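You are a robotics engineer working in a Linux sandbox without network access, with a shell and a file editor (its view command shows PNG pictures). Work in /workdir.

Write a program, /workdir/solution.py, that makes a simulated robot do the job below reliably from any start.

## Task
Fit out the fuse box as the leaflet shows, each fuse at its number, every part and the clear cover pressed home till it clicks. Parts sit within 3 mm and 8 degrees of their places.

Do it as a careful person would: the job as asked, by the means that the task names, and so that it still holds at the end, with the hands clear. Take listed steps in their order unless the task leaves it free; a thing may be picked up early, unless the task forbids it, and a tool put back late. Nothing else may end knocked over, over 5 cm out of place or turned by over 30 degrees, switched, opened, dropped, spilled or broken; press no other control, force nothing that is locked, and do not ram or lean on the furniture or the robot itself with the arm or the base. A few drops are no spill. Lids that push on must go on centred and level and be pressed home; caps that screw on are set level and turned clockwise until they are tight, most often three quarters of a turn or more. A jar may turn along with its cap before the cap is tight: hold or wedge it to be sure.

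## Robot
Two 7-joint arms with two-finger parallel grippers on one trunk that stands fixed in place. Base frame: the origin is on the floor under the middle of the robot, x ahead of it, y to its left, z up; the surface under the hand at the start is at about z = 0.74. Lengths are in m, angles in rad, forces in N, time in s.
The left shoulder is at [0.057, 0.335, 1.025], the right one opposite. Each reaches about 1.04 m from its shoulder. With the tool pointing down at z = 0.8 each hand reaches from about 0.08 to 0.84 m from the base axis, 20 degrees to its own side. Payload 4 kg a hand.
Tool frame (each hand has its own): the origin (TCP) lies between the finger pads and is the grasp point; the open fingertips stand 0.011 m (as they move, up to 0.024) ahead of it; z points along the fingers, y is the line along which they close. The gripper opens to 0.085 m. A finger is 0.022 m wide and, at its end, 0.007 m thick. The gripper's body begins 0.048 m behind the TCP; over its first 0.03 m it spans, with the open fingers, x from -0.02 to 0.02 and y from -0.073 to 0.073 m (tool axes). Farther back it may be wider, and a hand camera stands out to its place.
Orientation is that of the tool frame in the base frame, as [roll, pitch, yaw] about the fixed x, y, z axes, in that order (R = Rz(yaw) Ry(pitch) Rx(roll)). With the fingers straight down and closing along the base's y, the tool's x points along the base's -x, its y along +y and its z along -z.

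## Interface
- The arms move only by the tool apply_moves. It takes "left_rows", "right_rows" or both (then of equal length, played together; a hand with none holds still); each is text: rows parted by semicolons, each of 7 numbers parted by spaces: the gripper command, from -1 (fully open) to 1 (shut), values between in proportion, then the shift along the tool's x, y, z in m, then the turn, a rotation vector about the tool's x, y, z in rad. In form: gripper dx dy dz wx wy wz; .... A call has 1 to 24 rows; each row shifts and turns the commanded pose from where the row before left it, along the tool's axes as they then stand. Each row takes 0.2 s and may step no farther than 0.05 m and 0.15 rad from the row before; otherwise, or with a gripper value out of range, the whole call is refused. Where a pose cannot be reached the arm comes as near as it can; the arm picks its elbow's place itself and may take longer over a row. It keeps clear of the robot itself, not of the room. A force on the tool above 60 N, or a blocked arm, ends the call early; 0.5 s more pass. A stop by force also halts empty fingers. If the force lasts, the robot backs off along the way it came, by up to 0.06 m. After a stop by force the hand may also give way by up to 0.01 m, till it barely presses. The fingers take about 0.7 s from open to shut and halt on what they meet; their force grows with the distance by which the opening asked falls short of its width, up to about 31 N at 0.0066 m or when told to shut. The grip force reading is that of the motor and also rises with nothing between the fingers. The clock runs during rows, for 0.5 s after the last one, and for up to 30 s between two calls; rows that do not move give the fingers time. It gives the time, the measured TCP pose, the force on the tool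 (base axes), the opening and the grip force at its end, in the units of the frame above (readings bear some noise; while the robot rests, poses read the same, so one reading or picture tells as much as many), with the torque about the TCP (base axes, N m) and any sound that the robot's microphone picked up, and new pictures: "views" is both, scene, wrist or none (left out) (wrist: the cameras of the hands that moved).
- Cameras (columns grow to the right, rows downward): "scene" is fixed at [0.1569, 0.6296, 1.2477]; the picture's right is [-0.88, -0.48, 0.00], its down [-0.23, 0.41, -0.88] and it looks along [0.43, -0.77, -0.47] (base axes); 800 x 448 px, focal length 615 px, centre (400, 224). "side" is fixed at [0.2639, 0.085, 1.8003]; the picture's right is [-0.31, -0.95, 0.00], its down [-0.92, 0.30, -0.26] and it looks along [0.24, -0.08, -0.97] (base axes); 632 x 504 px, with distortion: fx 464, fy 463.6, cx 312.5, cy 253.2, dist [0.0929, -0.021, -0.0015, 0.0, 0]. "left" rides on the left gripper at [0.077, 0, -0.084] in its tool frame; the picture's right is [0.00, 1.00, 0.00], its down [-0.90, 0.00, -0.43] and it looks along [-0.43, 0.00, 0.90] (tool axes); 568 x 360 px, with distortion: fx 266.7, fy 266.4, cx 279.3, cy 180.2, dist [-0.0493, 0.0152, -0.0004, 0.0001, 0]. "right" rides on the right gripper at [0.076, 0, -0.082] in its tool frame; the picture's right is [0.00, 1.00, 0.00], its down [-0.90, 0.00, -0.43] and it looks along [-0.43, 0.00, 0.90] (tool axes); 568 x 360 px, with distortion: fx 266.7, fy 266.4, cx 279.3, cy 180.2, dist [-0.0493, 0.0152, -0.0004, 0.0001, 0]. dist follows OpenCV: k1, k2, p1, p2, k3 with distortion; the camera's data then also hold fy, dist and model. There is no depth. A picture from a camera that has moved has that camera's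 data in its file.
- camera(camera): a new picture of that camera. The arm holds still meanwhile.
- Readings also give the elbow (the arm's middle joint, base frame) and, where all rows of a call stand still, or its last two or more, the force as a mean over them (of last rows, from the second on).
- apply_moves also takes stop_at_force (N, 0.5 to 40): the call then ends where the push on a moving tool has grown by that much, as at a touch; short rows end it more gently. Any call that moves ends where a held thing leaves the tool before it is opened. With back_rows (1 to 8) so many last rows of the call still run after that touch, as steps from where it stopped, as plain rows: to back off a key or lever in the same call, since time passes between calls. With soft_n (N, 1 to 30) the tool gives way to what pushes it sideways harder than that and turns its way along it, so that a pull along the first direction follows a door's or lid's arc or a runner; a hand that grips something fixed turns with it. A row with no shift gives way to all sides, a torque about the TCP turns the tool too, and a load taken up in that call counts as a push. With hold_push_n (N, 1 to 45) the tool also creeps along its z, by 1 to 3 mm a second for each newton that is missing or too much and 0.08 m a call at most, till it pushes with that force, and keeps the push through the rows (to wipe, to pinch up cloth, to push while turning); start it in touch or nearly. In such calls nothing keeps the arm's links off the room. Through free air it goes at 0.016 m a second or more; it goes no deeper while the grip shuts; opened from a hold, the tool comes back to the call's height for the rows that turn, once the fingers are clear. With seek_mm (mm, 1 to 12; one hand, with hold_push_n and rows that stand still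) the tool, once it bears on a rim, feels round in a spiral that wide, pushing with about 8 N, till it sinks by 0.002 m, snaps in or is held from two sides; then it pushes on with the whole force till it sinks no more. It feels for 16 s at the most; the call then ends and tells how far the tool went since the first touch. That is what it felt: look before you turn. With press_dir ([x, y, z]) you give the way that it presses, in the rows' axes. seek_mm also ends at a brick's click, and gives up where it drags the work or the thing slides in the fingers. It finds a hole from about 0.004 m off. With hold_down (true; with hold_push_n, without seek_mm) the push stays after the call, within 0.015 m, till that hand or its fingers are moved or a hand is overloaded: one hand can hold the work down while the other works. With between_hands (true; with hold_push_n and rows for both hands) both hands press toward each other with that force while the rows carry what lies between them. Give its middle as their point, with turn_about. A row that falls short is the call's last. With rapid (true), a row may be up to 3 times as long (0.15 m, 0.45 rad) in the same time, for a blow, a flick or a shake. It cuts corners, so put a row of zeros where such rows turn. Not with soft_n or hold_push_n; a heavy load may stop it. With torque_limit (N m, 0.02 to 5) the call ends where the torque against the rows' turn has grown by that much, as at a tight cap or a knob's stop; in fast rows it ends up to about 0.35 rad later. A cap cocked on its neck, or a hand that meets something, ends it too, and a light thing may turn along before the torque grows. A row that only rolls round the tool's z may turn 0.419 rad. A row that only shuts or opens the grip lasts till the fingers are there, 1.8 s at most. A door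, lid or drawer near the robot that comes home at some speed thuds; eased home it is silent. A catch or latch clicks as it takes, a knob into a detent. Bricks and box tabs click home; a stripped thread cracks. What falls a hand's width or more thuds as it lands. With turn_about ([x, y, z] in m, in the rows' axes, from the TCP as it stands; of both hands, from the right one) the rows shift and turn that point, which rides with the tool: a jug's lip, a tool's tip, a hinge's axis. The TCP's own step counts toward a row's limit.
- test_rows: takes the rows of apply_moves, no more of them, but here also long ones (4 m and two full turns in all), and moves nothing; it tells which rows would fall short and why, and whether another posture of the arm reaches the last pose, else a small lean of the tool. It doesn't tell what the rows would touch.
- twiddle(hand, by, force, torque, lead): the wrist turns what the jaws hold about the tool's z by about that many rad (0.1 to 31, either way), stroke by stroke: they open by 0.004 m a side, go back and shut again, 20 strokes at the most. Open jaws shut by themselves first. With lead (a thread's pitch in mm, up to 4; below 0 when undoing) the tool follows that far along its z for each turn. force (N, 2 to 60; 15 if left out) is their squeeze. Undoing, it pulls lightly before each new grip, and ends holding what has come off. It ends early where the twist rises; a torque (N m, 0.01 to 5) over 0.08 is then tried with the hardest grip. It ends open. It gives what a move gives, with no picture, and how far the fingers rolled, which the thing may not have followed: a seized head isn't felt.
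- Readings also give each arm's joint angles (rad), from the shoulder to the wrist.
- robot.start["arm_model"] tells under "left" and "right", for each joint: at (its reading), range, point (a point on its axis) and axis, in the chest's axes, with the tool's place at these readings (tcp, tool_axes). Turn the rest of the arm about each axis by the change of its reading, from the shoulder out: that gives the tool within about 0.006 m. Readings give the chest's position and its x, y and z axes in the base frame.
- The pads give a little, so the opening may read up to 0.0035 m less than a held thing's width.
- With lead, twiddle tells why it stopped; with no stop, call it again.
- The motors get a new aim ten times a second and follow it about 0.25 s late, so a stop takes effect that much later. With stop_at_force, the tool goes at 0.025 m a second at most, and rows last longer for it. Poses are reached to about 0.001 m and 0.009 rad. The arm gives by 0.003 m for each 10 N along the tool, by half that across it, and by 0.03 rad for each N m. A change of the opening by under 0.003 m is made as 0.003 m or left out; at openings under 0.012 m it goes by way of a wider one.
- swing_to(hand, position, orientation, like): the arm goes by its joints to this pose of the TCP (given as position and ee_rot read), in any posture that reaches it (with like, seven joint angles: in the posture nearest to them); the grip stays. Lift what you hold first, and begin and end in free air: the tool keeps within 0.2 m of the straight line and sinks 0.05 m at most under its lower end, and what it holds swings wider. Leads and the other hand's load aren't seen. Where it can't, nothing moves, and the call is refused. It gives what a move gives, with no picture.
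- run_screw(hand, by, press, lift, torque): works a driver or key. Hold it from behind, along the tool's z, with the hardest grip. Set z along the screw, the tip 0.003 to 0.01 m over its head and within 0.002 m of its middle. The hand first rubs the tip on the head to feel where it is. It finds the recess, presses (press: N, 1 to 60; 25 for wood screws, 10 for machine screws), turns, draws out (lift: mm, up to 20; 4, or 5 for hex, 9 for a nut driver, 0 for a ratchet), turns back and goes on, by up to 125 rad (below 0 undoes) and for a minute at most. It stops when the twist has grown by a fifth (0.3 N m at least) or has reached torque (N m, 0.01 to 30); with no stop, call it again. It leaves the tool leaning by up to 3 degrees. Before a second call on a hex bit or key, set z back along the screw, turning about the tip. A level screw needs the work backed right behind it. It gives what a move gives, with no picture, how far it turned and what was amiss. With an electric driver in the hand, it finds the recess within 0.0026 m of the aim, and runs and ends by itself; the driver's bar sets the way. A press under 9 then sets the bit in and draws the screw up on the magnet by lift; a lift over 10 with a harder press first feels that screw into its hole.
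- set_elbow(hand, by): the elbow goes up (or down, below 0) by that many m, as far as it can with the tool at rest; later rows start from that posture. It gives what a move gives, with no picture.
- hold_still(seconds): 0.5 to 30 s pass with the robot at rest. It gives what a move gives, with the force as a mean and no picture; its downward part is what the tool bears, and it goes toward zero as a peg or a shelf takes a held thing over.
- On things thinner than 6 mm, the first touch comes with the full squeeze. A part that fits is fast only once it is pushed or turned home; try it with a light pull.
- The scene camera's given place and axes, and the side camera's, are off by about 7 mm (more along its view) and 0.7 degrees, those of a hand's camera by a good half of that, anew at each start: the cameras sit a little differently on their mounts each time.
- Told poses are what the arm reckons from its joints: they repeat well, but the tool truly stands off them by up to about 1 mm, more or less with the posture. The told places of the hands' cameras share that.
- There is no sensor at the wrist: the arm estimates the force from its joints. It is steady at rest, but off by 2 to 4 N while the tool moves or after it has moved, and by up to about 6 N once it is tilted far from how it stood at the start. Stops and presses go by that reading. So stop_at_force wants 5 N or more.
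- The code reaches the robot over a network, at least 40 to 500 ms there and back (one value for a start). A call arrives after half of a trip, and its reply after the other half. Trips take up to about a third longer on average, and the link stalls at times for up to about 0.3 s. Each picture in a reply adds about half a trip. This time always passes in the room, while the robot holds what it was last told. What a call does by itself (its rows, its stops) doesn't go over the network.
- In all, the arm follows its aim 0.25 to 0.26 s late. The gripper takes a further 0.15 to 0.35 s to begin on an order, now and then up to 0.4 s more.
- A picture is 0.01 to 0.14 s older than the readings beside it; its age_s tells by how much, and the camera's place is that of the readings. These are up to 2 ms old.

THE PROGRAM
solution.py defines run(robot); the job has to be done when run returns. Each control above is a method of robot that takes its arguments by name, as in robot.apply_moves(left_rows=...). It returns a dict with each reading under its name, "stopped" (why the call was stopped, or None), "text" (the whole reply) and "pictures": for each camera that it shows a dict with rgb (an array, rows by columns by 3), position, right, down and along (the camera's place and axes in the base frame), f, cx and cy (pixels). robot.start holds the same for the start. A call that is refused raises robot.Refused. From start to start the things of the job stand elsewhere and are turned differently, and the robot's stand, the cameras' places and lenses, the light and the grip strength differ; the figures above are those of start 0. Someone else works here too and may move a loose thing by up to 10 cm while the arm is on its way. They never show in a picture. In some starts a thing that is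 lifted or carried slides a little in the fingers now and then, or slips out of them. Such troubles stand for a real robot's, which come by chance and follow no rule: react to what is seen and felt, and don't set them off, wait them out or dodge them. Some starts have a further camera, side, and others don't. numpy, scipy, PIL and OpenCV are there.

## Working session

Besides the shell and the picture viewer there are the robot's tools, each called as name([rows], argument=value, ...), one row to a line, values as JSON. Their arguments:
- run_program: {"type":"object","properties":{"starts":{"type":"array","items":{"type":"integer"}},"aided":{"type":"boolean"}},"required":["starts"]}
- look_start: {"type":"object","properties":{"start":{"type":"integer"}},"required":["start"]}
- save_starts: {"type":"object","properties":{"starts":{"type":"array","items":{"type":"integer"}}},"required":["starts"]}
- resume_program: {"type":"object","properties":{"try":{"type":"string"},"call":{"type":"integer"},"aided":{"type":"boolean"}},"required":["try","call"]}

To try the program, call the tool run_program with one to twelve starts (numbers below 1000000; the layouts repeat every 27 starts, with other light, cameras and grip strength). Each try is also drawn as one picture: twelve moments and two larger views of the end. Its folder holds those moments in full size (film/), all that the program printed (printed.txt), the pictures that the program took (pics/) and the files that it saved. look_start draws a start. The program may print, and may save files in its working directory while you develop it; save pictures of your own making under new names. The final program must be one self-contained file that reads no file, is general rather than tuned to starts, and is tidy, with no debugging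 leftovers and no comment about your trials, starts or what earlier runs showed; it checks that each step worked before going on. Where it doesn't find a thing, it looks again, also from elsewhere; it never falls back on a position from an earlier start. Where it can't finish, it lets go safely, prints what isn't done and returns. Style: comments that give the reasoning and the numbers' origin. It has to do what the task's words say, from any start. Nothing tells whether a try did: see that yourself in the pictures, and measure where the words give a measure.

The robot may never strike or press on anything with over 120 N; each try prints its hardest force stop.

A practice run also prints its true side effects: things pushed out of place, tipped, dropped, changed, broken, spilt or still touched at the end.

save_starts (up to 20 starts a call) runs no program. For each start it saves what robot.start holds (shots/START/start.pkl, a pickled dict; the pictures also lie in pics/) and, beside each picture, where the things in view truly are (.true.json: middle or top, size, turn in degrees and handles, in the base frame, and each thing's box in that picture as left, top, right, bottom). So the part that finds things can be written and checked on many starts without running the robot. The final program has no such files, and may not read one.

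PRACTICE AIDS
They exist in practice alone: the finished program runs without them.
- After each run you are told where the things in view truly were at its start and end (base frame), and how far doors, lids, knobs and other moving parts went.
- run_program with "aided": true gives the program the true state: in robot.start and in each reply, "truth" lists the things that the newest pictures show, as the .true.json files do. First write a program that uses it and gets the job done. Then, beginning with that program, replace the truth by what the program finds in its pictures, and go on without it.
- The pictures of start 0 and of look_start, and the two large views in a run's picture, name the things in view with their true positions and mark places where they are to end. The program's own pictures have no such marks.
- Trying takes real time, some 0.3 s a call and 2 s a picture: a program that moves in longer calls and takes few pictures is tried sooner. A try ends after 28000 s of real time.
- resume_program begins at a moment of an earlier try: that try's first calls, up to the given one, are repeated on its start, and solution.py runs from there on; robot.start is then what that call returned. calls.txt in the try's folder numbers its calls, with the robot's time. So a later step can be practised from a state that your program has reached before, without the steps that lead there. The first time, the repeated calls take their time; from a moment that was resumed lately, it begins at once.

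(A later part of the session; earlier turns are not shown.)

```bash
cd /workdir && cat src/f_bench.py src/g_grips.py
```

```text
# ---------------------------------------------------------------- the bench

LEAFLET_WIDTH, LEAFLET_HEIGHT, LEAFLET_LEAN = 0.424, 0.30, 25 * DEG
# The leaflet's steps in order: what goes in, the middle of its socket's top, and how far above
# that the part's foot is when it is home (mm).
STEPS = [*zip((BLACK_RELAY, WHITE_RELAY, WHITE_RELAY, BLACK_RELAY), RELAY_SOCKETS, [-4.4] * 4),
         (FLASHER, FLASHER_SLOT, 0.7), (IGNITER, IGNITER_SOCKET, 2), (DIODE, DIODE_SLOT, 2),
         *zip((FUSES[amps] for amps in (30, 15, 10, 5, 20, 10, 3, 15)), FUSE_SLOTS, [0.7] * 8),
         (COVER, (0, 0, 0), -6.5)]


class Step:
    """A step of the leaflet: what goes in, and the pose at which that is home."""

    def __init__(self, kind, home):
        self.kind, self.home = kind, home
        self.done, self.attempts = False, 0
        self.blocked = False    # something was felt to lie on the socket
        self.grip = None        # while a part is left in the socket unchecked: the tool's pose, and the part's in it


class Bench:
    """All that is known of the table: the box with what is in it, the leaflet and the loose parts."""

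    def __init__(self, box):
        self.box, self.table = box, box[2, 3] - BOX_HEIGHT
        self.leaflet, self.loose = Shape(), []
        self.steps = [Step(kind, box @ frame(np.array(socket) * MM + Z * (foot * MM + kind.height / 2)))
                      for kind, socket, foot in STEPS]

    @property
    def seated(self):
        return [step for step in self.steps if step.done]

    @property
    def unseated(self):
        """The kind of each part that is still to go in."""
        return [step.kind for step in self.steps if not step.done]

    def tick(self, step):
        step.done = True
        self.loose = [part for part in self.loose if part.kind in self.unseated]

    def furniture(self):
        """All that stays in place on the table."""
        parts = (step.kind.body.moved(step.home) for step in self.seated)
        return sum(parts, (HARDWARE + RACKS).moved(self.box)) + self.leaflet

    def fixtures(self):
        return self.furniture() + TABLE_TOP.moved(self.box)

    def clutter(self, but=None):
        return sum((part.shape() for part in self.loose if part is not but), Shape())

    def lookalikes(self, view, colour):
        """The known things that may show this colour."""
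        known = [(shape.moved(self.box), colours) for shape, colours in BOX_LOOKS]
        known += [(step.kind.body.moved(step.home), step.kind.colours | NEUTRAL) for step in self.seated]
        return sum((shape for shape, colours in known if colour in colours), view.fingers + self.leaflet).grown(1.2 * MM)

    def find_leaflet(self, views):
        """Finds its lower edge: the longest straight line behind the box where wood gives way to paper."""
        xs, ys = np.arange(self.box[0, 3] + 0.125, 1.05, 2 * MM), np.arange(-0.7, 0.7, 4 * MM)
        points = []
        for view in views:
            wood, paper = (view.plan(view.shows(names), frame(Z * TABLE), xs, ys) > 0.5
                           for names in (dict(wood=1), dict(white=1, grey=1)))
            rows, columns = np.nonzero(wood[:-4] & paper[2:-2] & paper[4:])
            edge = np.c_[xs[rows + 1], ys[columns], np.full(len(rows), TABLE)]
            points.append(edge[view.sees(edge)])
        points, lines = np.concatenate(points), []
        for yaw in np.arange(-30, 30, 0.5) * DEG:
            local = place(frame(turn=-Z * yaw), points)
            counts, bounds = np.histogram(local[:, 0], np.arange(0.3, 1.4, 4 * MM))
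            lines.append((counts.max(), yaw, local[np.abs(local[:, 0] - bounds[counts.argmax()] - 2 * MM) < 4 * MM]))
        count, yaw, line = max(lines, key=lambda entry: entry[0])
        if count < 50:
            return False
        # Of the points on that line, those of the leaflet are the most that its width can span.
        along = np.sort(line[:, 1])
        ends = np.searchsorted(along, along + LEAFLET_WIDTH + 4 * MM)
        first = (ends - np.arange(len(along))).argmax()
        a, b = along[first], along[ends[first] - 1]
        foot = frame(turn=Z * yaw) @ frame((np.median(line[:, 0]), (a + b) / 2, TABLE))
        half = max(LEAFLET_WIDTH - (b - a) / 2, LEAFLET_WIDTH / 2) + 3 * MM
        # It stands like a tent, so all that is behind its face counts as solid.
        face = foot @ frame(turn=Y * LEAFLET_LEAN) @ frame((0.11, 0, LEAFLET_HEIGHT / 2))
        self.leaflet = Shape(face, (0.11, half, LEAFLET_HEIGHT / 2))
        return True

    def blobs(self, view, wanted):
        """The kind and place of each patch in the view that has a kind's colour, about its size
        and, but for the wanted kind, wood round it."""
        pitch = 2 * MM
        xs, ys = (np.arange(-0.3, 0.3, pitch) + at for at in view.eye[:2])
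        points = np.stack(np.meshgrid(xs, ys, TABLE, indexing="ij"), -1)[:, :, 0]
        spots = np.float32(view.pixels(points))
        inside = ((spots > 1) & (spots < view.size - 2)).all(-1)
        plans = {name: cv2.remap(view.shows({name: 1}), spots, None, cv2.INTER_LINEAR) * inside for name in MATERIALS}
        wood = plans.pop("wood")
        for name, plan in plans.items():
            shown = plan > 0.05
            plan[shown] *= ~self.lookalikes(view, name).grown(MM).hides(points[shown], view.eye)
        for kind in dict.fromkeys(self.unseated):
            colour = sum(plans[name] * weight for name, weight in kind.colours.items())
            core = np.ones((int(kind.size.min() * 0.45 / pitch) + 1,) * 2)
            _, labels, stats, centres = cv2.connectedComponentsWithStats(
                cv2.morphologyEx(np.uint8(colour > 0.42), cv2.MORPH_OPEN, core))
            faces = np.prod(kind.size) / kind.size
            areas = stats[:, cv2.CC_STAT_AREA] * pitch ** 2
            least = faces.max() if kind is COVER or kind is FLASHER else faces.min()
            for label in np.flatnonzero((0.35 * least < areas) & (areas < 2 * faces.sum())):
                patch = labels == label
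                near, far = (cv2.dilate(np.uint8(patch), np.ones((size, size))) for size in (5, 15))
                on_wood = kind is wanted or wood[far > near].mean() > 0.2
                if colour[patch].mean() - 2 * colour[far > near].mean() < 0.45 or not on_wood:
                    continue
                column, row = centres[label]
                ray = np.array([[xs[0] + row * pitch, ys[0] + column * pitch, TABLE]]) - view.eye
                raised = self.fixtures().moved(frame(Z * max(kind.size.min() / 2, 5 * MM)))
                middle = view.eye + ray[0] * raised.depths(view.eye, ray).min(initial=1)
                if view.faces(middle) and TABLE_AREA.moved(self.box).near(middle, 0).poses.size:
                    yield kind, middle

    def notice(self, views, but=None, wanted=None):
        """Brings the list of loose parts up to date with these views. A wanted kind may also claim
        what has passed for another kind so far; a close look has to settle that."""
        for part in [part for part in self.loose if part is not but]:
            sights = [Sight(view, part.kind, part.middle, self) for view in views if view.faces(part.middle)]
            area, quality = part.standing_out(sights) if sights else (0, 1)
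            if area > 0.6 * part.area and quality < 0.4:
                self.loose.remove(part)

        def claims(kind):
            return [part for part in self.loose if kind is not wanted or part.kind is kind or part.inspected]

        found = []
        blobs = [(view, kind, middle) for view in views for kind, middle in self.blobs(view, wanted)]
        for view, kind, middle in sorted(blobs, key=lambda blob: blob[0].rating(blob[2])):
            known = claims(kind) + [part for part in found if part.kind is kind and part.quality > PLAUSIBLE]
            if not any(part.shape().near(middle, 4 * MM).poses.size or part.shape().hides(middle[None], view.eye)[0]
                       for part in known):
                found.append(Part(kind, middle, views, self))
        # Where two guesses claim one patch, the one that explains more of it wins.
        for part in sorted(found, key=lambda part: -part.score):
            if part.quality > PLAUSIBLE and not any(map(part.overlaps, claims(part.kind))):
                if any(map(part.overlaps, self.loose)):
                    part.doubt()
                self.loose.append(part)

    def settle(self, part, views):
        """Replaces a guess by what these close views show in its place. Gives that part, or None."""
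        self.loose.remove(part)
        if not any(view.faces(part.middle) for view in views):
            return None
        rivals = [kind for group in LOOKALIKES if part.kind in group for kind in group if kind in self.unseated]
        guesses = [Part(kind, part.middle, views, self) for kind in rivals if len(rivals) > 1] or [part]
        kind = max(guesses, key=lambda guess: (guess.quality > PLAUSIBLE, guess.score)).kind
        found = Part(kind, part.middle, views, self, careful=True)
        if found.quality > PLAUSIBLE and np.linalg.norm((found.middle - part.middle)[:2]) < 1.3 * kind.radius:
            self.loose = [other for other in self.loose if not found.overlaps(other)] + [found]
        else:
            found = None
        self.notice(views, found)
        return found


# ---------------------------------------------------------------- ways to grip

# The parts lie on their sides and go in upright. The hand can lean about 60 degrees with its camera
# on top before it meets the table, so it picks at 60 and is left with 30 for putting in.
SEATING_LEAN = 30 * DEG
BACK_OFF = frame(-Z * 0.055)        # from here the grasp point is in the middle of the hand's picture
SIDE_ROOM = 6 * MM                  # between each open finger and the part


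def seating_grip(kind):
    """The tool's pose in the frame of a part that is to be put in. For a part that lies with its y
    axis down, one corner of each fingertip is on the table."""
    tool = pointing_down((0, 0, 0), np.pi / 2, 0 if kind is COVER else SEATING_LEAN)
    corner = np.array([0, PAD_HALF_WIDTH if kind is COVER else kind.thickness / 2, kind.grip - kind.height / 2])
    return shifted(tool, corner - place(tool, (-PAD_HALF_WIDTH, 0, tip_reach(kind.width))))


def ready_pose(kind, middle, axes):
    """A part's pose as seating_grip wants it, from its middle and its level axes."""
    return frame(middle) @ axes @ (UPRIGHT if kind is COVER else FLAT @ HALF_TURN)


def cant(kind, poses):
    """How far each pose is tilted from lying flat or, for the cover, from standing."""
    up = poses[..., 2, :3]
    level = up[..., 2] if kind is COVER else np.hypot(up[..., 0], up[..., 1]) if kind is FLASHER else np.abs(up[..., 1])
    return np.arccos(np.clip(level, -1, 1))


def laying_leans(kind, held):
    """(cost, lean) for the two best leans of the hand for putting down what it holds like this.
    A part that is let go within 45 degrees of flat topples flat."""
    leans = np.arange(-60, 46, 2.5)
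    cants = cant(kind, frame(turn=np.outer(np.pi - leans * DEG, Y)) @ held) / DEG
    costs = np.where(cants < 45, cants / 10, 7) + np.abs(leans) / 30
    gentle = np.where(np.abs(leans) <= max(0, abs(leans[costs.argmin()]) - 20), costs, np.inf)
    return [(costs[k], leans[k] * DEG) for k in {costs.argmin(), gentle.argmin()}]


def roll_of(part):
    """The least turn about its axis that would bring the round flasher's blades level; 0 for other parts."""
    return (np.arctan2(-part.pose[2, 0], part.pose[2, 1]) + np.pi / 2) % np.pi - np.pi / 2 if part.kind is FLASHER else 0


def level_pose(part):
    return part.pose @ frame(turn=Z * roll_of(part))


def holds(part, hand, failed):
    """For each direction from which the hand could pinch two opposite faces of the part: the costs
    and the tool's poses for several places and depths, the part's width, and its span between the fingers."""
    kind, pose = part.kind, level_pose(part)
    cloud = place(pose, kind.cloud)
    low, high = np.sort(kind.body.moved(pose).corners()[:, 2])[[0, -1]]
    # The fingertips go down to the body's lowest point, or less far: 22 mm of pad, or two thirds of a tall part.
    asides, lifts = grid(np.array([0, -4, 4, -8, 8, -11, 11]) * MM, np.array([0.3, 1.5, 3, 5, 8, 12]) * MM).T
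    levels = max(low, high - max(0.022, 0.64 * (high - low))) + lifts
    care = 1 + len(failed)
    for axis, flip in itertools.product(range(3), (-1, 1)):
        across = flip * pose[:3, axis]
        along = cloud @ across
        width, faces = np.ptp(along), [cloud[side * along > (side * along).max() - 0.1 * MM] for side in (-1, 1)]
        if abs(across[2]) > 0.72 or width > FULL_OPENING - 3 * SIDE_ROOM:
            continue
        down, upright = unit(across * across[2] - Z), frame(part.middle)
        upright[:3, :3] = np.transpose([np.cross(across, down), across, down])
        for lean in (0, -20, 20, -40, 40):
            square = upright @ frame(turn=Y * lean * DEG)
            effort = min(laying_leans(kind, inverse(square) @ pose))[0] / care + abs(lean) / 60 + (axis == 2)
            # Beside a wall or far out, the hand may have to come askew. The squeeze then turns the part.
            for skew, tilt in grid((0, -18, 18, -35, 35), (0, -12, 12)):
                tool = frame(part.middle, Z * skew * DEG) @ shifted(square, -part.middle) @ frame(turn=X * tilt * DEG)
                spans = place(inverse(tool), kind.shape.moved(pose).corners())[:, 1]
                if not hand.in_reach(tool, -0.01) or np.ptp(spans) > FULL_OPENING - 2 * SIDE_ROOM:
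                    continue
                ends = spans.min() - 2 * SIDE_ROOM, spans.max() + 2 * SIDE_ROOM
                tips = place(tool, grid((-PAD_HALF_WIDTH, PAD_HALF_WIDTH), ends, [0]))
                depths = (levels - tips[:, 2].min() - asides * tool[2, 0]) / tool[2, 2]
                # A good grip has much of each face under its pad, and evenly about the part's middle.
                shares, offset = 1, 0
                for x, _, z in (place(inverse(tool), face).T for face in faces):
                    inside = (np.abs(x - asides[:, None]) < PAD_HALF_WIDTH) & (z < depths[:, None] - 0.5 * MM)
                    shares = np.minimum(shares, inside.mean(1) * max(1, np.ptp(x) / (2 * PAD_HALF_WIDTH)))
                    offset = offset + inside @ x / np.maximum(inside.sum(1), 1) / 2
                again = sum(abs(old[:3, 1] @ tool[:3, 1]) > 0.9 and old[:3, 2] @ tool[:3, 2] > 0.96 for old in failed)
                costs = (np.interp(shares, (0.1, 0.35, 1), (9, 3.3, 0)) + np.abs(offset) / (4 * MM)
                         + effort + abs(skew) / 14 + abs(tilt) / 8 + 2 * again / care)
                tools = tool @ frame(np.c_[asides, np.full(len(asides), sum(ends) / 2), depths - tip_reach(width)])
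                fit = ((shares > (0.6 if kind is FLASHER else 0.45 if axis == 2 else 0.12))
                       & hand.in_reach(tools, 3 * MM) & hand.in_reach(tools @ BACK_OFF, 3 * MM))
                if fit.any():
                    yield costs[fit], tools[fit], width, np.ptp(spans)


def fetching_grips(part, hand, obstacles, failed):
    """(cost, tool pose, opening) of the best grips that are clear of the obstacles, cheapest first.
    Those that are like one of the failed tool poses cost more, and with each failure here a firm hold
    and room for the fingers count for more against an easy way to lay the part down."""
    near, grips = obstacles.near(part.middle, 0.3), []
    failed = [old for old in failed if np.linalg.norm(old[:3, 3] - part.middle) < 0.05]
    for costs, tools, width, span in sorted(holds(part, hand, failed), key=lambda hold: hold[0].min()):
        if len(grips) == 16 and costs.min() > grips[-1][0]:
            break
        best = (np.inf,)
        # Room between the fingers and the part, room round the fingers (mm), and the cost of having so little.
        for inside, outside, narrow in ((6, 4, 0), (4.5, 2.5, 0.6), (3, 1.5, 1.6), (2, 0.5, 3.2)):
            opening, narrow = span + 2 * inside * MM, narrow * (1 + len(failed) / 2)
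            shape = finger_shape(opening, width).grown(np.array([outside, outside, 0]) * MM) + HAND_BODY.grown(2 * MM)
            totals = np.where(shape.gaps(tools, near, MM) > 0, costs + narrow, np.inf)
            best = min(best, (totals.min(), tools[totals.argmin()], opening), key=lambda grip: grip[0])
            if best[0] < costs.min() + narrow + 0.6:
                break
        if np.isfinite(best[0]):
            grips = sorted([*grips, best], key=lambda grip: grip[0])[:16]
    return grips
```

```bash
cd /workdir && ls runs | tail -14; for s in 161 162 163; do echo == $s; grep -E "SAY|ROLLED|width|tip height|way round|setback|Trace|Error" runs/040_start$s/log.txt | cut -c1-220 | tail -22; tail -5 runs/040_start$s/printed.txt | cut -c1-200; done; ls runs/040_start162 | grep -v pkl
```

```text
039_start133
039_start134
040_start152
040_start153
040_start154
040_start155
040_start156
040_start157
040_start158
040_start159
040_start160
040_start161
040_start162
040_start163
== 161
## 127 t=233 cpu=52 real=433 width 0.031
## 130 t=238 cpu=52 real=440 way round 0
## 132 t=243 cpu=52 real=446 tip height 0.02258778677437545 0.031
## 143 t=260 cpu=52 real=468 ROLLED {'name': 'clear fuse cover', 'centre': [0.412, 0.081, 0.755], 'size': [0.135, 0.031, 0.027], 'yaw': -179.0, 'tilt': 90, 'foot_top_z': [0.74, 0.771]}
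## 160 t=291 cpu=53 real=512 width 0.0266
## 165 t=304 cpu=53 real=538 way round 0
## 167 t=309 cpu=53 real=547 tip height 0.0201490762885862 0.0266
## 178 t=326 cpu=53 real=576 ROLLED {'name': 'clear fuse cover', 'centre': [0.41, 0.075, 0.753], 'size': [0.135, 0.031, 0.027], 'yaw': 178.0, 'tilt': 180, 'foot_top_z': [0.74, 0.767]}
## 195 t=356 cpu=54 real=624 width 0.0313
## 200 t=370 cpu=55 real=650 way round 0
## 202 t=375 cpu=55 real=658 tip height 0.021941642342394485 0.0313
## 213 t=392 cpu=55 real=687 ROLLED {'name': 'clear fuse cover', 'centre': [0.409, 0.111, 0.753], 'size': [0.135, 0.031, 0.027], 'yaw': 180.0, 'tilt': 180, 'foot_top_z': [0.74, 0.767]}
## 230 t=423 cpu=55 real=727 width 0.031
## 233 t=427 cpu=56 real=735 way round 0
## 235 t=432 cpu=56 real=743 tip height 0.02142757235169057 0.031
## 244 t=443 cpu=56 real=763 ROLLED {'name': 'clear fuse cover', 'centre': [0.411, 0.11, 0.753], 'size': [0.135, 0.031, 0.027], 'yaw': 180.0, 'tilt': 180, 'foot_top_z': [0.74, 0.767]}
## 261 t=474 cpu=57 real=799 width 0.031
## 264 t=480 cpu=57 real=808 way round 0
## 266 t=485 cpu=57 real=815 tip height 0.022327973432530124 0.031
## 276 t=500 cpu=57 real=836 ROLLED {'name': 'clear fuse cover', 'centre': [0.409, 0.111, 0.753], 'size': [0.135, 0.031, 0.027], 'yaw': -179.0, 'tilt': 180, 'foot_top_z': [0.74, 0.767]}
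== 162
## 123 t=222 cpu=55 real=443 width 0.0308
## 126 t=228 cpu=55 real=451 way round 0
## 128 t=233 cpu=55 real=456 tip height 0.021587849794717173 0.0308
## 139 t=249 cpu=55 real=478 ROLLED {'name': 'clear fuse cover', 'centre': [0.407, 0.016, 0.755], 'size': [0.135, 0.031, 0.027], 'yaw': 1.0, 'tilt': 90, 'foot_top_z': [0.74, 0.771]}
## 157 t=279 cpu=56 real=510 width 0.0272
## 161 t=288 cpu=56 real=524 way round 1
## 163 t=293 cpu=56 real=530 tip height 0.019858847360084586 0.0268
## 172 t=303 cpu=56 real=545 ROLLED {'name': 'clear fuse cover', 'centre': [0.41, 0.017, 0.753], 'size': [0.135, 0.031, 0.027], 'yaw': -179.0, 'tilt': 0, 'foot_top_z': [0.74, 0.767]}
## 189 t=331 cpu=57 real=575 width 0.0308
## 194 t=344 cpu=58 real=598 way round 0
## 196 t=349 cpu=58 real=605 tip height 0.02173678731504869 0.0308
## 207 t=365 cpu=58 real=634 ROLLED {'name': 'clear fuse cover', 'centre': [0.41, 0.017, 0.755], 'size': [0.135, 0.031, 0.027], 'yaw': -177.0, 'tilt': 90, 'foot_top_z': [0.74, 0.771]}
## 224 t=392 cpu=59 real=676 width 0.0272
## 231 t=407 cpu=59 real=705 way round 0
## 233 t=412 cpu=59 real=714 tip height 0.019715639775295446 0.0268
## 244 t=428 cpu=60 real=745 Traceback (most recent call last):
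    t=[t for t in Tr if 'cover' in t['name']][0]; say('ROLLED',t); c=np.array(t['centre']); yaw=0
IndexError: list index out of range
  File "solution.py", line 29, in cover_exp
    t=[t for t in Tr if 'cover' in t['name']][0]; say('ROLLED',t); c=np.array(t['centre']); yaw=0
      ~~~~~~~~~~~~~~~~~~~~~~~~~~~~~~~~~~~~~~~^^^
IndexError: list index out of range

== 163
## 156 t=254 cpu=72 real=538 width 0.0307
## 159 t=258 cpu=72 real=547 way round 0
## 161 t=263 cpu=72 real=553 tip height 0.022144386927007598 0.0307
## 172 t=276 cpu=72 real=579 ROLLED {'name': 'clear fuse cover', 'centre': [0.411, -0.024, 0.755], 'size': [0.135, 0.031, 0.027], 'yaw': -178.0, 'tilt': 90, 'foot_top_z': [0.74, 0.771]}
## 189 t=299 cpu=73 real=615 width 0.0269
## 194 t=311 cpu=73 real=639 way round 0
## 196 t=316 cpu=73 real=647 tip height 0.019747137031151385 0.0269
## 207 t=330 cpu=73 real=674 Traceback (most recent call last):
    t=[t for t in Tr if 'cover' in t['name']][0]; say('ROLLED',t); c=np.array(t['centre']); yaw=0
IndexError: list index out of range
  File "solution.py", line 29, in cover_exp
    t=[t for t in Tr if 'cover' in t['name']][0]; say('ROLLED',t); c=np.array(t['centre']); yaw=0
      ~~~~~~~~~~~~~~~~~~~~~~~~~~~~~~~~~~~~~~~^^^
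IndexError: list index out of range

calls.txt
film
film.png
log.txt
pics
printed.txt
solution.py
```

```bash
cd /workdir && cat dev.py && cat sm.py && cat src/c_see.py | head -120
```

```text
# development harness: logs every robot call to log.txt, pickles the views, keeps the tool's output short
import os
os.environ.setdefault('OMP_NUM_THREADS','1'); os.environ.setdefault('OPENBLAS_NUM_THREADS','1')
import sys,pickle,time,traceback,builtins,re
import core
from core import *
cv2.setNumThreads(1)
np.set_printoptions(suppress=True,precision=1,linewidth=200)
S=dict(n=0,F=None,clock=0,t0=time.time())
def log(*a):
    with open('log.txt','a') as f: builtins.print(*a,file=f)
def say(*a): log(f"## {S['n']} t={S['clock']:.0f} cpu={time.process_time():.0f} real={time.time()-S['t0']:.0f}",*a)
core.print=say
def where():
    return '/'.join(f.name for f in traceback.extract_stack() if f.filename.endswith('core.py') and f.name not in('run','fit_out','attempt','persist','seat','move','order','view_from','view_of','<genexpr>','arrive','reach','look'))
class Proxy:
    def __init__(s,r): s.r=r; s.start=r.start; s.Refused=r.Refused
    def __getattr__(s,name):
        def call(**k):
            S['n']+=1
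            try: r=getattr(s.r,name)(**k)
            except s.r.Refused as e: log(S['n'],where(),name,'REFUSED',str(e)[:200]); raise
            F=S['F']
            if name=='test_rows':
                if 'every row' not in r['text']: log(S['n'],where(),'no:',r['text'][:110].replace('\n','|'))
                return r
            S['clock']=r.get('clock',S['clock'])
            if S['clock']>S.get('cap',2600): raise RuntimeError('time cap')
            hn=k.get('hand') or k.get('camera') or ('left' if 'left_rows' in k else 'right'); h=getattr(F,hn)
            if name=='camera':
                B=F.bench or Bench(np.eye(4))
                pickle.dump(dict(pic=r['pictures'][hn],p=h.pose[:3,3],R=h.pose[:3,:3],w=h.opening,hand=hn,mount=h.mount.copy(),box=F.bench and F.bench.box,bias=h.bias,held=h.held,kind=h.kind and KINDS.index(h.kind),where=where(),truth=r.get('truth'),
                    seated=[(KINDS.index(s.kind),s.home) for s in B.seated],loose=[(KINDS.index(p.kind),p.pose) for p in B.loose],leaflet=(B.leaflet.poses,B.leaflet.halves)),open(f"v{S['n']:04d}.pkl",'wb'))
                t=''
                if h.kind and r.get('truth'):
                    T=r['truth']; T=T['things'] if isinstance(T,dict) else T; P=h.pose@h.held; c=place(P,-Z*h.kind.pin_length/2)
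                    q=min(T,key=lambda q:np.linalg.norm(q['centre']-c),default=None)
                    if q: t=f"truth-model {(q['centre']-c)*1e3} {q['name']} yaw {q.get('yaw')} tilt {q.get('tilt')} | model yaw {np.arctan2(P[1,0],P[0,0])/DEG:.0f} tilt {np.arccos(P[2,2].clip(-1,1))/DEG:.0f}"
                log(S['n'],where(),'look',t); return r
            opt={a:b for a,b in k.items() if a in('stop_at_force','hold_push_n')}
            heard=[l for l in r['text'].split('\n') if 'heard' in l]
            p=np.array(r[hn+'_position'])*1e3; extra=''
            if h.kind and ('insert' in where()):
                P=frame(p/1e3,Rotation.from_euler('xyz',r[hn+'_ee_rot']).as_rotvec())@h.held; extra=f"foot {place(inverse(F.bench.box)@P,-Z*h.kind.height/2)*1e3}"
            log(S['n'],f"{S['clock']:.0f}s",where(),hn[0],name if name!='apply_moves' else len(k[hn+'_rows'].split(';')),*opt.values(),p,f"w{r[hn+'_gripper_width']*1e3:.1f}",'F',np.array(r[hn+'_wrist_force']).round(),extra,*heard,(r['stopped'] or '')[8:90],
                f"{np.array(r[hn+'_joint angles'])} el {r[hn+'_elbow'][2]:.2f}" if any(f.name in('reach','untwist') for f in traceback.extract_stack()) else '')
            return r
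        return call
_init=Fitter.__init__
def init(self,robot): _init(self,robot); S['F']=self
Fitter.__init__=init
RN={id(None):'free',id(FLAT):'flat',id(UPRIGHT):'up',id(HEAD_DOWN):'down',id(ON_EDGE):'edge'}
def desc(p): return f"{p.kind.name} {p.middle*1e3} {RN[id(p.rest)]} head {turn_of(level_axes(p.pose))[2]/DEG:.0f} cant {cant(p.kind,p.pose)/DEG:.0f} q {p.quality:.2f} cr {int(p.crowded)}"+(f" roll {roll_of(p)/DEG:.0f}" if p.kind is FLASHER else '')
_notice=Bench.notice
def notice(self,views,*a,**k):
    old=list(self.loose); _notice(self,views,*a,**k)
    for p in old:
        if p not in self.loose: log('   gone',desc(p))
    for p in self.loose:
        if p not in old: log('   new',desc(p))
Bench.notice=notice
_track=Part.track
def track(self,view,bench):
    b=self.pose; r=_track(self,view,bench); log('   track',r,desc(self),'moved',(self.middle-b[:3,3])*1e3,f'{apart(b,self.pose)[1]/DEG:.1f}'); return r
Part.track=track
_settle=Bench.settle
def settle(self,part,views):
    r=_settle(self,part,views); log('   inspected',part.kind.name,'->',r and desc(r)); return r
Bench.settle=settle
_fg=core.fetching_grips
def gdesc(part,T,o):
    l=inverse(level_pose(part))@T; a=np.abs(l[:3,1]).argmax()
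    return f"axis {a} off {np.arccos(min(1,abs(l[a,1])))/DEG:.0f} lean {np.arccos(min(1,-T[2,2]))/DEG:.0f} tilt {np.arcsin(T[2,1])/DEG:.0f} open {o*1e3:.0f} tiplow {finger_shape(o).moved(T).corners()[:,2].min()*1e3:.1f} aside {place(inverse(T),part.middle)[0]*1e3:.0f}"
def fg(part,hand,*a):
    t=time.process_time(); G=_fg(part,hand,*a); S['G']=G; log('   grips',hand.name,len(G),G and f'{G[0][0]:.1f} '+gdesc(part,*G[0][1:]),f'{time.process_time()-t:.1f}s'); return G
core.fetching_grips=fg
_appr=Fitter.approach
def appr(self,hand,part,grips):
    T=_appr(self,hand,part,grips)
    if T is not None: log('   chosen',gdesc(part,T,hand.asked),'at',(T[:3,3]+hand.bias)*1e3)
    return T
Fitter.approach=appr
_fr=Fitter.first_reached
def fr(self,hand,options):
    r=_fr(self,hand,options)
    if r is not None and hand.kind and len(options[0])==3 and hand.kind in S.get('drop',[]):
        kind=hand.kind; S['drop'].remove(kind); rng=S.setdefault('rng',np.random.default_rng(start_no()))
        a,b=options[r][:2]; foot=lambda T:place(inverse(self.bench.box)@T@hand.held,-Z*kind.height/2)
        u=rng.uniform(); goal=shifted(b,X*rng.uniform(-.03-foot(b)[0],0)*(u<.75))
        hand.move(goal); 
        if u>.9: hand.move(shifted(goal,-Z*.022))
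        say('DROP',kind.name,foot(hand.pose)*1e3); at=(hand.pose@hand.held)[:3,3]; hand.let_go(.05)
        if kind in S.get('views',[]):
            T=hand.robot.camera(camera='right')['truth']; T=T['things'] if isinstance(T,dict) else T
            T=[t for t in T if t['name'].endswith(kind.name)]
            c=min((np.array(t['centre']) for t in T),key=lambda c:np.linalg.norm(c-at),default=at)
            for yaw,lean in((-180,-25),(-270,10),(-90,-55),(0,10),(-180,10)): self.view_of(hand,c,.18,yaw,lean)
        raise Setback('dropped on purpose',(kind,at))
    return r
Fitter.first_reached=fr
_tick=Bench.tick
def tick(self,step): _tick(self,step); say(step.kind.name,'is home')
Bench.tick=tick
def fetch_only(self,steps=None):
    if steps is not None: return []
    B=self.bench; odd=[p for p in B.loose if not p.lies_free and p.quality>.65 and p.middle[0]>.45 and p.kind is not COVER]; missing=[]
    for p in odd:
        kind=p.kind; at=p.middle.copy()
        def step():
            self.last_seen[kind]=at
            cands=[q for q in B.loose if q.kind is kind and np.linalg.norm(q.middle-at)<.09]
            if not cands: B.notice(self.survey_view(at[:2]),wanted=kind); cands=[q for q in B.loose if q.kind is kind and np.linalg.norm(q.middle-at)<.09]
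            if not cands: return False
            q=min(cands,key=lambda q:np.linalg.norm(q.middle-at))
            if q.needs_a_look:
                self.inspect(q); cands=[r for r in B.loose if r.kind is kind and r.inspected and np.linalg.norm(r.middle-q.middle)<.03]
                if not cands: return False
                q=cands[0]
            d=desc(q); self.fetch(q); say('fetched',d); return True
        if not self.persist(kind.name,step): say('MISSING',kind.name)
    return []
def start_no(): return int(os.getcwd().split('start')[-1])
def main(robot,steps=None):
    if steps is not None:
        ns=Fitter.next_step
        def next_step(self,allowed):
            for k,s in enumerate(self.bench.steps):
                if k not in steps: s.attempts=99
            return next((s for s in self.bench.steps if not s.done and s.attempts<allowed),None)
        Fitter.next_step=next_step
    try: core.run(Proxy(robot))
    except Exception: say(traceback.format_exc()); builtins.print(traceback.format_exc()[-400:])
    say('end')
def resumed(robot,run,n):
    """A Fitter in the state that the try had at its picture n."""
    import glob
    P=Proxy(robot); m=pickle.load(open('/workdir/runs/036_start0/ik.pkl','rb')); P.start=dict({'arm_model':m['model'],'chest position':m['chest']},**P.start)
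    F=Fitter(P); S['n']=n
    fs=[f for f in sorted(glob.glob(f'/workdir/runs/{run}/v*.pkl')) if int(f[-8:-4])<=n]
    for h in F.hands:
        for f in fs[::-1]:
            d=pickle.load(open(f,'rb'))
            if d['hand']==h.name: h.mount=d['mount'].copy(); h.bias=d['bias']; h.read(h.reply); h.asked=h.opening; break
    d=pickle.load(open(fs[-1],'rb')); B=F.bench=Bench(d['box']); B.leaflet=Shape(*d['leaflet'])
    for k,p in d['seated']: min((s for s in B.steps if s.kind is KINDS[k]),key=lambda s:apart(s.home,p)[0]).done=True
    for k,pose in d['loose']:
        p=Part.__new__(Part); p.kind=KINDS[k]; p.pose=pose; p.inspected=False; p.views=[]; p.quality=.8; p.area=1e-4; p.score=1e-4
        p.rest=UPRIGHT if abs(pose[2,2])>.9 else FLAT if abs(pose[2,1])>.9 or p.kind is FLASHER else None
        p.crowded=p.kind.shape.gaps(p.pose,(RACKS+HARDWARE).moved(B.box))[0]<3*MM; B.loose.append(p)
    if d['kind'] is not None:
        h=getattr(F,d['hand']); h.kind=KINDS[d['kind']]; h.held=d['held']; h.asked=0
    return F
import sys,glob,re,itertools
for d in sorted(glob.glob(f'/workdir/runs/{sys.argv[1]}*'),key=lambda d:int(d.split('start')[-1])):
    try: L=[l.rstrip() for l in open(d+'/log.txt') if l.startswith('##')]
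    except FileNotFoundError: continue
    out=[]; ok=0
    for l in L:
        m=re.match(r'## (\d+) t=(\d+) cpu=(\d+) real=(\d+) (.*)',l); n,t,c,r,msg=m.groups()
        if msg=='end': out.append((f'ok={ok} t={t} cpu={c} real={r}',n)); continue
        if 'is home' in msg or msg.startswith('fetched'): ok+=1; continue
        for a,b in {'it does not lie as was thought':'LIE','the fingers did not close on it as planned':'CLOSE','it slipped out of the fingers':'SLIP','it does not go in':'NOTIN','no hand can get at it':'NOHAND',' A fuse':'','All parts are fitted and have clicked home.':'ALL','the fingers met something on the way down':'MET',' arm stopped: stopped in':''}.items(): msg=msg.replace(a,b)
        out.append((msg[:90],n))
    s=int(d.split('start')[-1])
    print(f'{s}(L{s%27})','|',' | '.join(f"{k}@{g[0][1]}"+(f"x{len(g)}" if len(g)>1 else '') for k,g in ((k,list(g)) for k,g in itertools.groupby(out,key=lambda e:e[0]))))


# ---------------------------------------------------------------- pictures

# Each material as a line from shade to glint in log(R/G), log(B/G) and log brightness, all taken
# against the table's wood in the same picture, which cancels the camera's colour cast.
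MATERIALS = {
    "wood": [(0.03, -0.03, -0.9), (0, 0, -0.3), (-0.06, 0.09, -0.3), (0, 0, 0), (0.02, -0.07, 0.25), (-0.03, 0, 0.65)],
    "black": [(-0.02, 0.08, -1.9), (-0.09, 0.17, -1.35), (-0.23, 0.38, -1.6), (-0.23, 0.38, -0.5)],
    "grey": [(-0.16, 0.25, -0.38), (-0.2, 0.3, -0.3), (-0.23, 0.35, 0.25)],
    "white": [(-0.22, 0.33, 0.45), (-0.22, 0.35, 1.1)],
    "green": [(-1.3, -0.55, -0.9), (-0.9, -0.25, -0.2), (-0.5, 0.1, 0.4)],
    "blue": [(-1.1, 1.05, -0.7), (-0.8, 1.0, -0.1), (-0.38, 0.65, 0.6)],
    "purple": [(0.3, 0.9, -0.7), (0.38, 1.2, 0.1), (0, 0.66, 0.55)],
    "red": [(1.3, 0.25, -0.7), (0.9, 0.36, -0.15), (0.15, 0.36, 0.45)],
    "brown": [(0.27, -0.14, -0.7), (0.22, -0.04, -0.3), (0.14, 0.14, 0)],
    "orange": [(0.32, -0.75, -0.3), (0.24, -0.4, 0.15), (0.15, -0.1, 0.4), (0, 0.2, 0.67)],
    "yellow": [(-0.1, -1.8, -0.5), (-0.11, -1.1, 0.15), (-0.13, -0.35, 0.6), (-0.16, -0.1, 0.8)]}
NEUTRAL = dict(black=1, grey=1, white=1)
METAL = NEUTRAL | dict(wood=0.25)       # bright pins often mirror the wood


class View:
    """A picture from a hand's camera, with the lens and the pose that belong to it."""

    def __init__(self, picture, hand):
        self.rgb = np.uint8(picture["rgb"])
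        self.size = np.array(self.rgb.shape[1::-1])
        self.focal = np.array([picture["f"], picture.get("fy", picture["f"])])
        self.centre = np.array([picture["cx"], picture["cy"]])
        self.dist = np.array(picture.get("dist", np.zeros(5)), float)
        axes = np.transpose([picture["right"], picture["down"], picture["along"]])
        self.told = frame(picture["position"] - hand.bias, Rotation.from_matrix(axes).as_rotvec())
        self.hand, self.tool = hand, hand.pose
        self.fingers = (finger_shape(hand.opening).grown(0.7 * MM) + PALM).moved(hand.pose)
        self.slack = np.zeros(6)    # how far the arm truly stood off its told pose

    @property
    def pose(self):
        return nudged(nudged(self.told, self.hand.mount), self.slack)

    @property
    def eye(self):
        return self.pose[:3, 3]

    def pixels(self, points):
        local = place(inverse(self.pose), points)
        # Points behind the camera or far out of view are kept out of the picture.
        flat = np.clip(local[..., :2] / np.maximum(local[..., 2:], 1e-6), -2, 2)
        x, y = flat[..., 0], flat[..., 1]
        k1, k2, p1, p2, k3 = self.dist
        r2 = x * x + y * y
        swell = 1 + r2 * (k1 + r2 * (k2 + r2 * k3))
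        bent = np.stack([x * swell + 2 * p1 * x * y + p2 * (r2 + 2 * x * x),
                         y * swell + 2 * p2 * x * y + p1 * (r2 + 2 * y * y)], -1)
        return bent * self.focal + self.centre

    def rays(self, pixels):
        flat = (np.reshape(pixels, (-1, 1, 2)) - self.centre) / self.focal
        flat = cv2.undistortPoints(flat, np.eye(3), self.dist).reshape(-1, 2)
        return np.c_[flat, np.ones(len(flat))] @ self.pose[:3, :3].T

    def on_level(self, pixels, z):
        """Where the rays of these pixels meet the level plane at height z."""
        rays = self.rays(pixels)
        return self.eye + rays * ((z - self.eye[2]) / np.minimum(rays[:, 2:], -1e-3))

    def sees(self, points, screen=Shape(), border=6):
        """Whether each point is in the picture and hidden neither by this hand nor by the screen."""
        pixels = self.pixels(points)
        inside = ((pixels > border) & (pixels < self.size - 1 - border)).all(-1)
        return inside & ~(self.fingers + screen).hides(points, self.eye)

    def faces(self, point):
        """Whether the point is in the picture, near and seen from above: within 0.5 m and 55 degrees."""
        ray, pixel = self.eye - point, self.pixels(point)
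        return ((pixel > 8) & (pixel < self.size - 8)).all() and np.linalg.norm(ray) < min(0.5, ray[2] / 0.57)

    def rating(self, point):
        """Less is better: the point's distance, and more for each of its neighbours that is out of sight."""
        return np.linalg.norm(self.eye - point) + (~self.sees(point + grid(*[(-0.015, 0.015)] * 2, [0]))).sum() * 0.1

    def colours(self, pixels):
        rows, columns = pixels[..., 1], pixels[..., 0]
        return np.stack([map_coordinates(self.rgb[..., k], [rows, columns], float, order=1, mode="nearest")
                         for k in range(3)], -1)

    def plan(self, image, pose, xs, ys):
        """An image as it falls on the x-y plane of a pose: a row for each x, a column for each y."""
        points = np.stack(np.meshgrid(xs, ys, 0, indexing="ij"), -1)[:, :, 0]
        return cv2.remap(image, np.float32(self.pixels(place(pose, points))), None, cv2.INTER_LINEAR,
                         borderMode=cv2.BORDER_REPLICATE)

    def materials(self):
        """For each material, how likely each pixel shows it, from 0 to 255."""
        red, green, blue = np.moveaxis(np.log(cv2.GaussianBlur(np.float32(self.rgb), (0, 0), 0.6) + 3), -1, 0)
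        tones = np.stack([red - green, blue - green, (red + green + blue) / 3], -1).reshape(-1, 3)
        wood = np.float32([0.24, -0.38, 4.45])      # as an uncast camera shows it
        like_wood = (np.abs(tones - wood) < (0.14, 0.18, 0.6)).all(1)
        wood = np.median(tones[like_wood], 0) if like_wood.mean() > 0.03 else wood
        weights = np.float32([1, 0.75, 0.3])        # shading changes brightness most and red least
        tones, gaps = (tones - wood) * weights, []
        for knots in MATERIALS.values():
            knots, gap = np.float32(knots) * weights, np.inf
            for a, b in zip(knots, knots[1:]):
                off = tones - a
                share = np.clip(off @ (b - a) / ((b - a) @ (b - a)), 0, 1)
                off -= share[:, None] * (b - a)
                gap = np.minimum(gap, np.einsum("ij,ij->i", off, off))
            gaps.append(np.sqrt(gap))
        likes = np.exp((np.min(gaps, 0) - gaps) / 0.03)
        return dict(zip(MATERIALS, np.uint8(255 * likes / likes.sum(0)).reshape(-1, *red.shape)))

    def shows(self, colours):
        """How well each pixel suits these materials, each of which has a weight up to 1."""
        return sum(self.materials[name] * np.float32(weight / 255) for name, weight in colours.items())


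class Edges:
```

View /workdir/runs/040_start163/film.png

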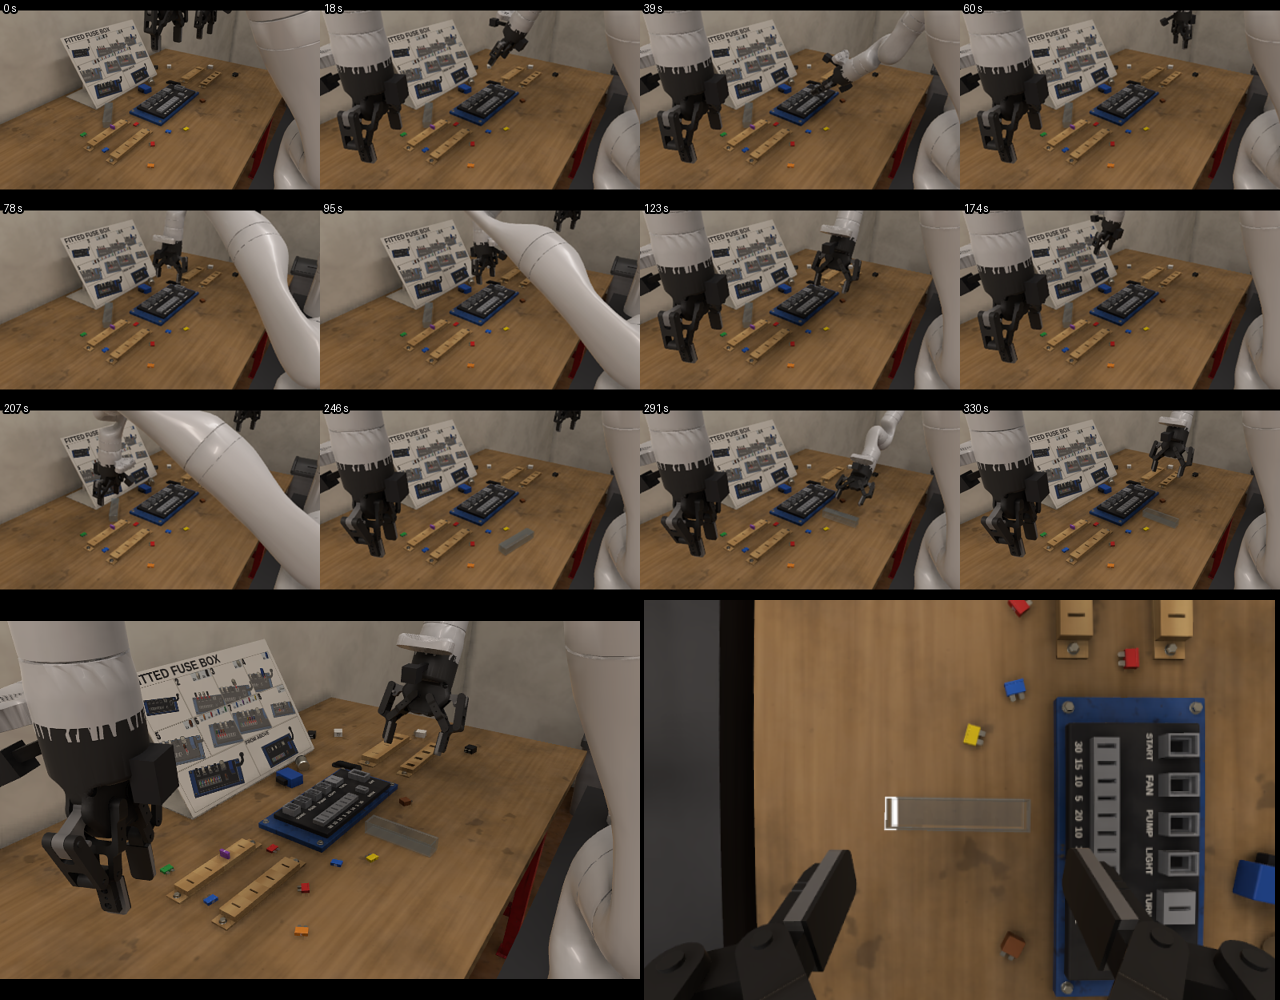

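```bash
cd /workdir && grep -E "^(19[0-9]|20[0-9]) " runs/040_start163/log.txt | cut -c1-200
```

```text
190 300s rise r 3 [410.8 -23.8 838.6] w26.9 F [-0. -1. -2.]   
192 304s first_reached r 16 [410.1 -26.8 834.2] w26.9 F [ 1.  0. -1.]   [ 0.5  0.6 -0.   2.  -0.7  0.5  0.9] el 1.38
193 308s first_reached r 16 [410.6 -28.2 830. ] w26.9 F [-0.  1. -2.]   [ 0.3  0.7  0.1  2.1 -1.5  0.7 -0.4] el 1.36
194 311s first_reached r 12 [409.8 -30.4 826.8] w26.9 F [ 0.  2. -2.]   [ 0.1  0.8  0.   2.2 -1.6  1.  -1.7] el 1.30
195 312s  r 1 [409.8 -30.1 796.4] w26.9 F [ 0.  3. -1.]   
196 316s  r 18 6 [410.2 -29.9 771.7] w26.9 F [ 1.  1. -1.]  in row 16 (right hand): the force on the tool changed by as much as was asked; the 
197  look 
198 317s rise r 2 [409.7 -30.2 774. ] w26.9 F [ 1.  1. -4.]   
199 318s  r 1 [409.6 -30.1 773.5] w32.4 F [ 1.  2. -3.]   
200 320s  r 6 [410.1 -72.1 800.4] w32.4 F [ 1.  1. -2.]   
201 321s rise r 2 [410.3 -71.8 830. ] w32.4 F [-0. -0. -2.]   
203 326s  r 16 [409.6 -56.9 880.5] w84.7 F [ 0.  1. -1.]   [ 0.2  0.5 -0.   2.1 -1.2  0.8 -0. ] el 1.39
204 329s  r 16 [410.3 -44.  929.2] w84.7 F [-1. -0. -1.]   [ 0.2  0.4 -0.3  1.9 -0.5  0.7  1.4] el 1.42
205 330s  r 1 [410.4 -41.  932.7] w84.7 F [-1. -1. -2.]   [ 0.2  0.4 -0.3  1.9 -0.5  0.7  1.4] el 1.42
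206  look 
207  look 
```

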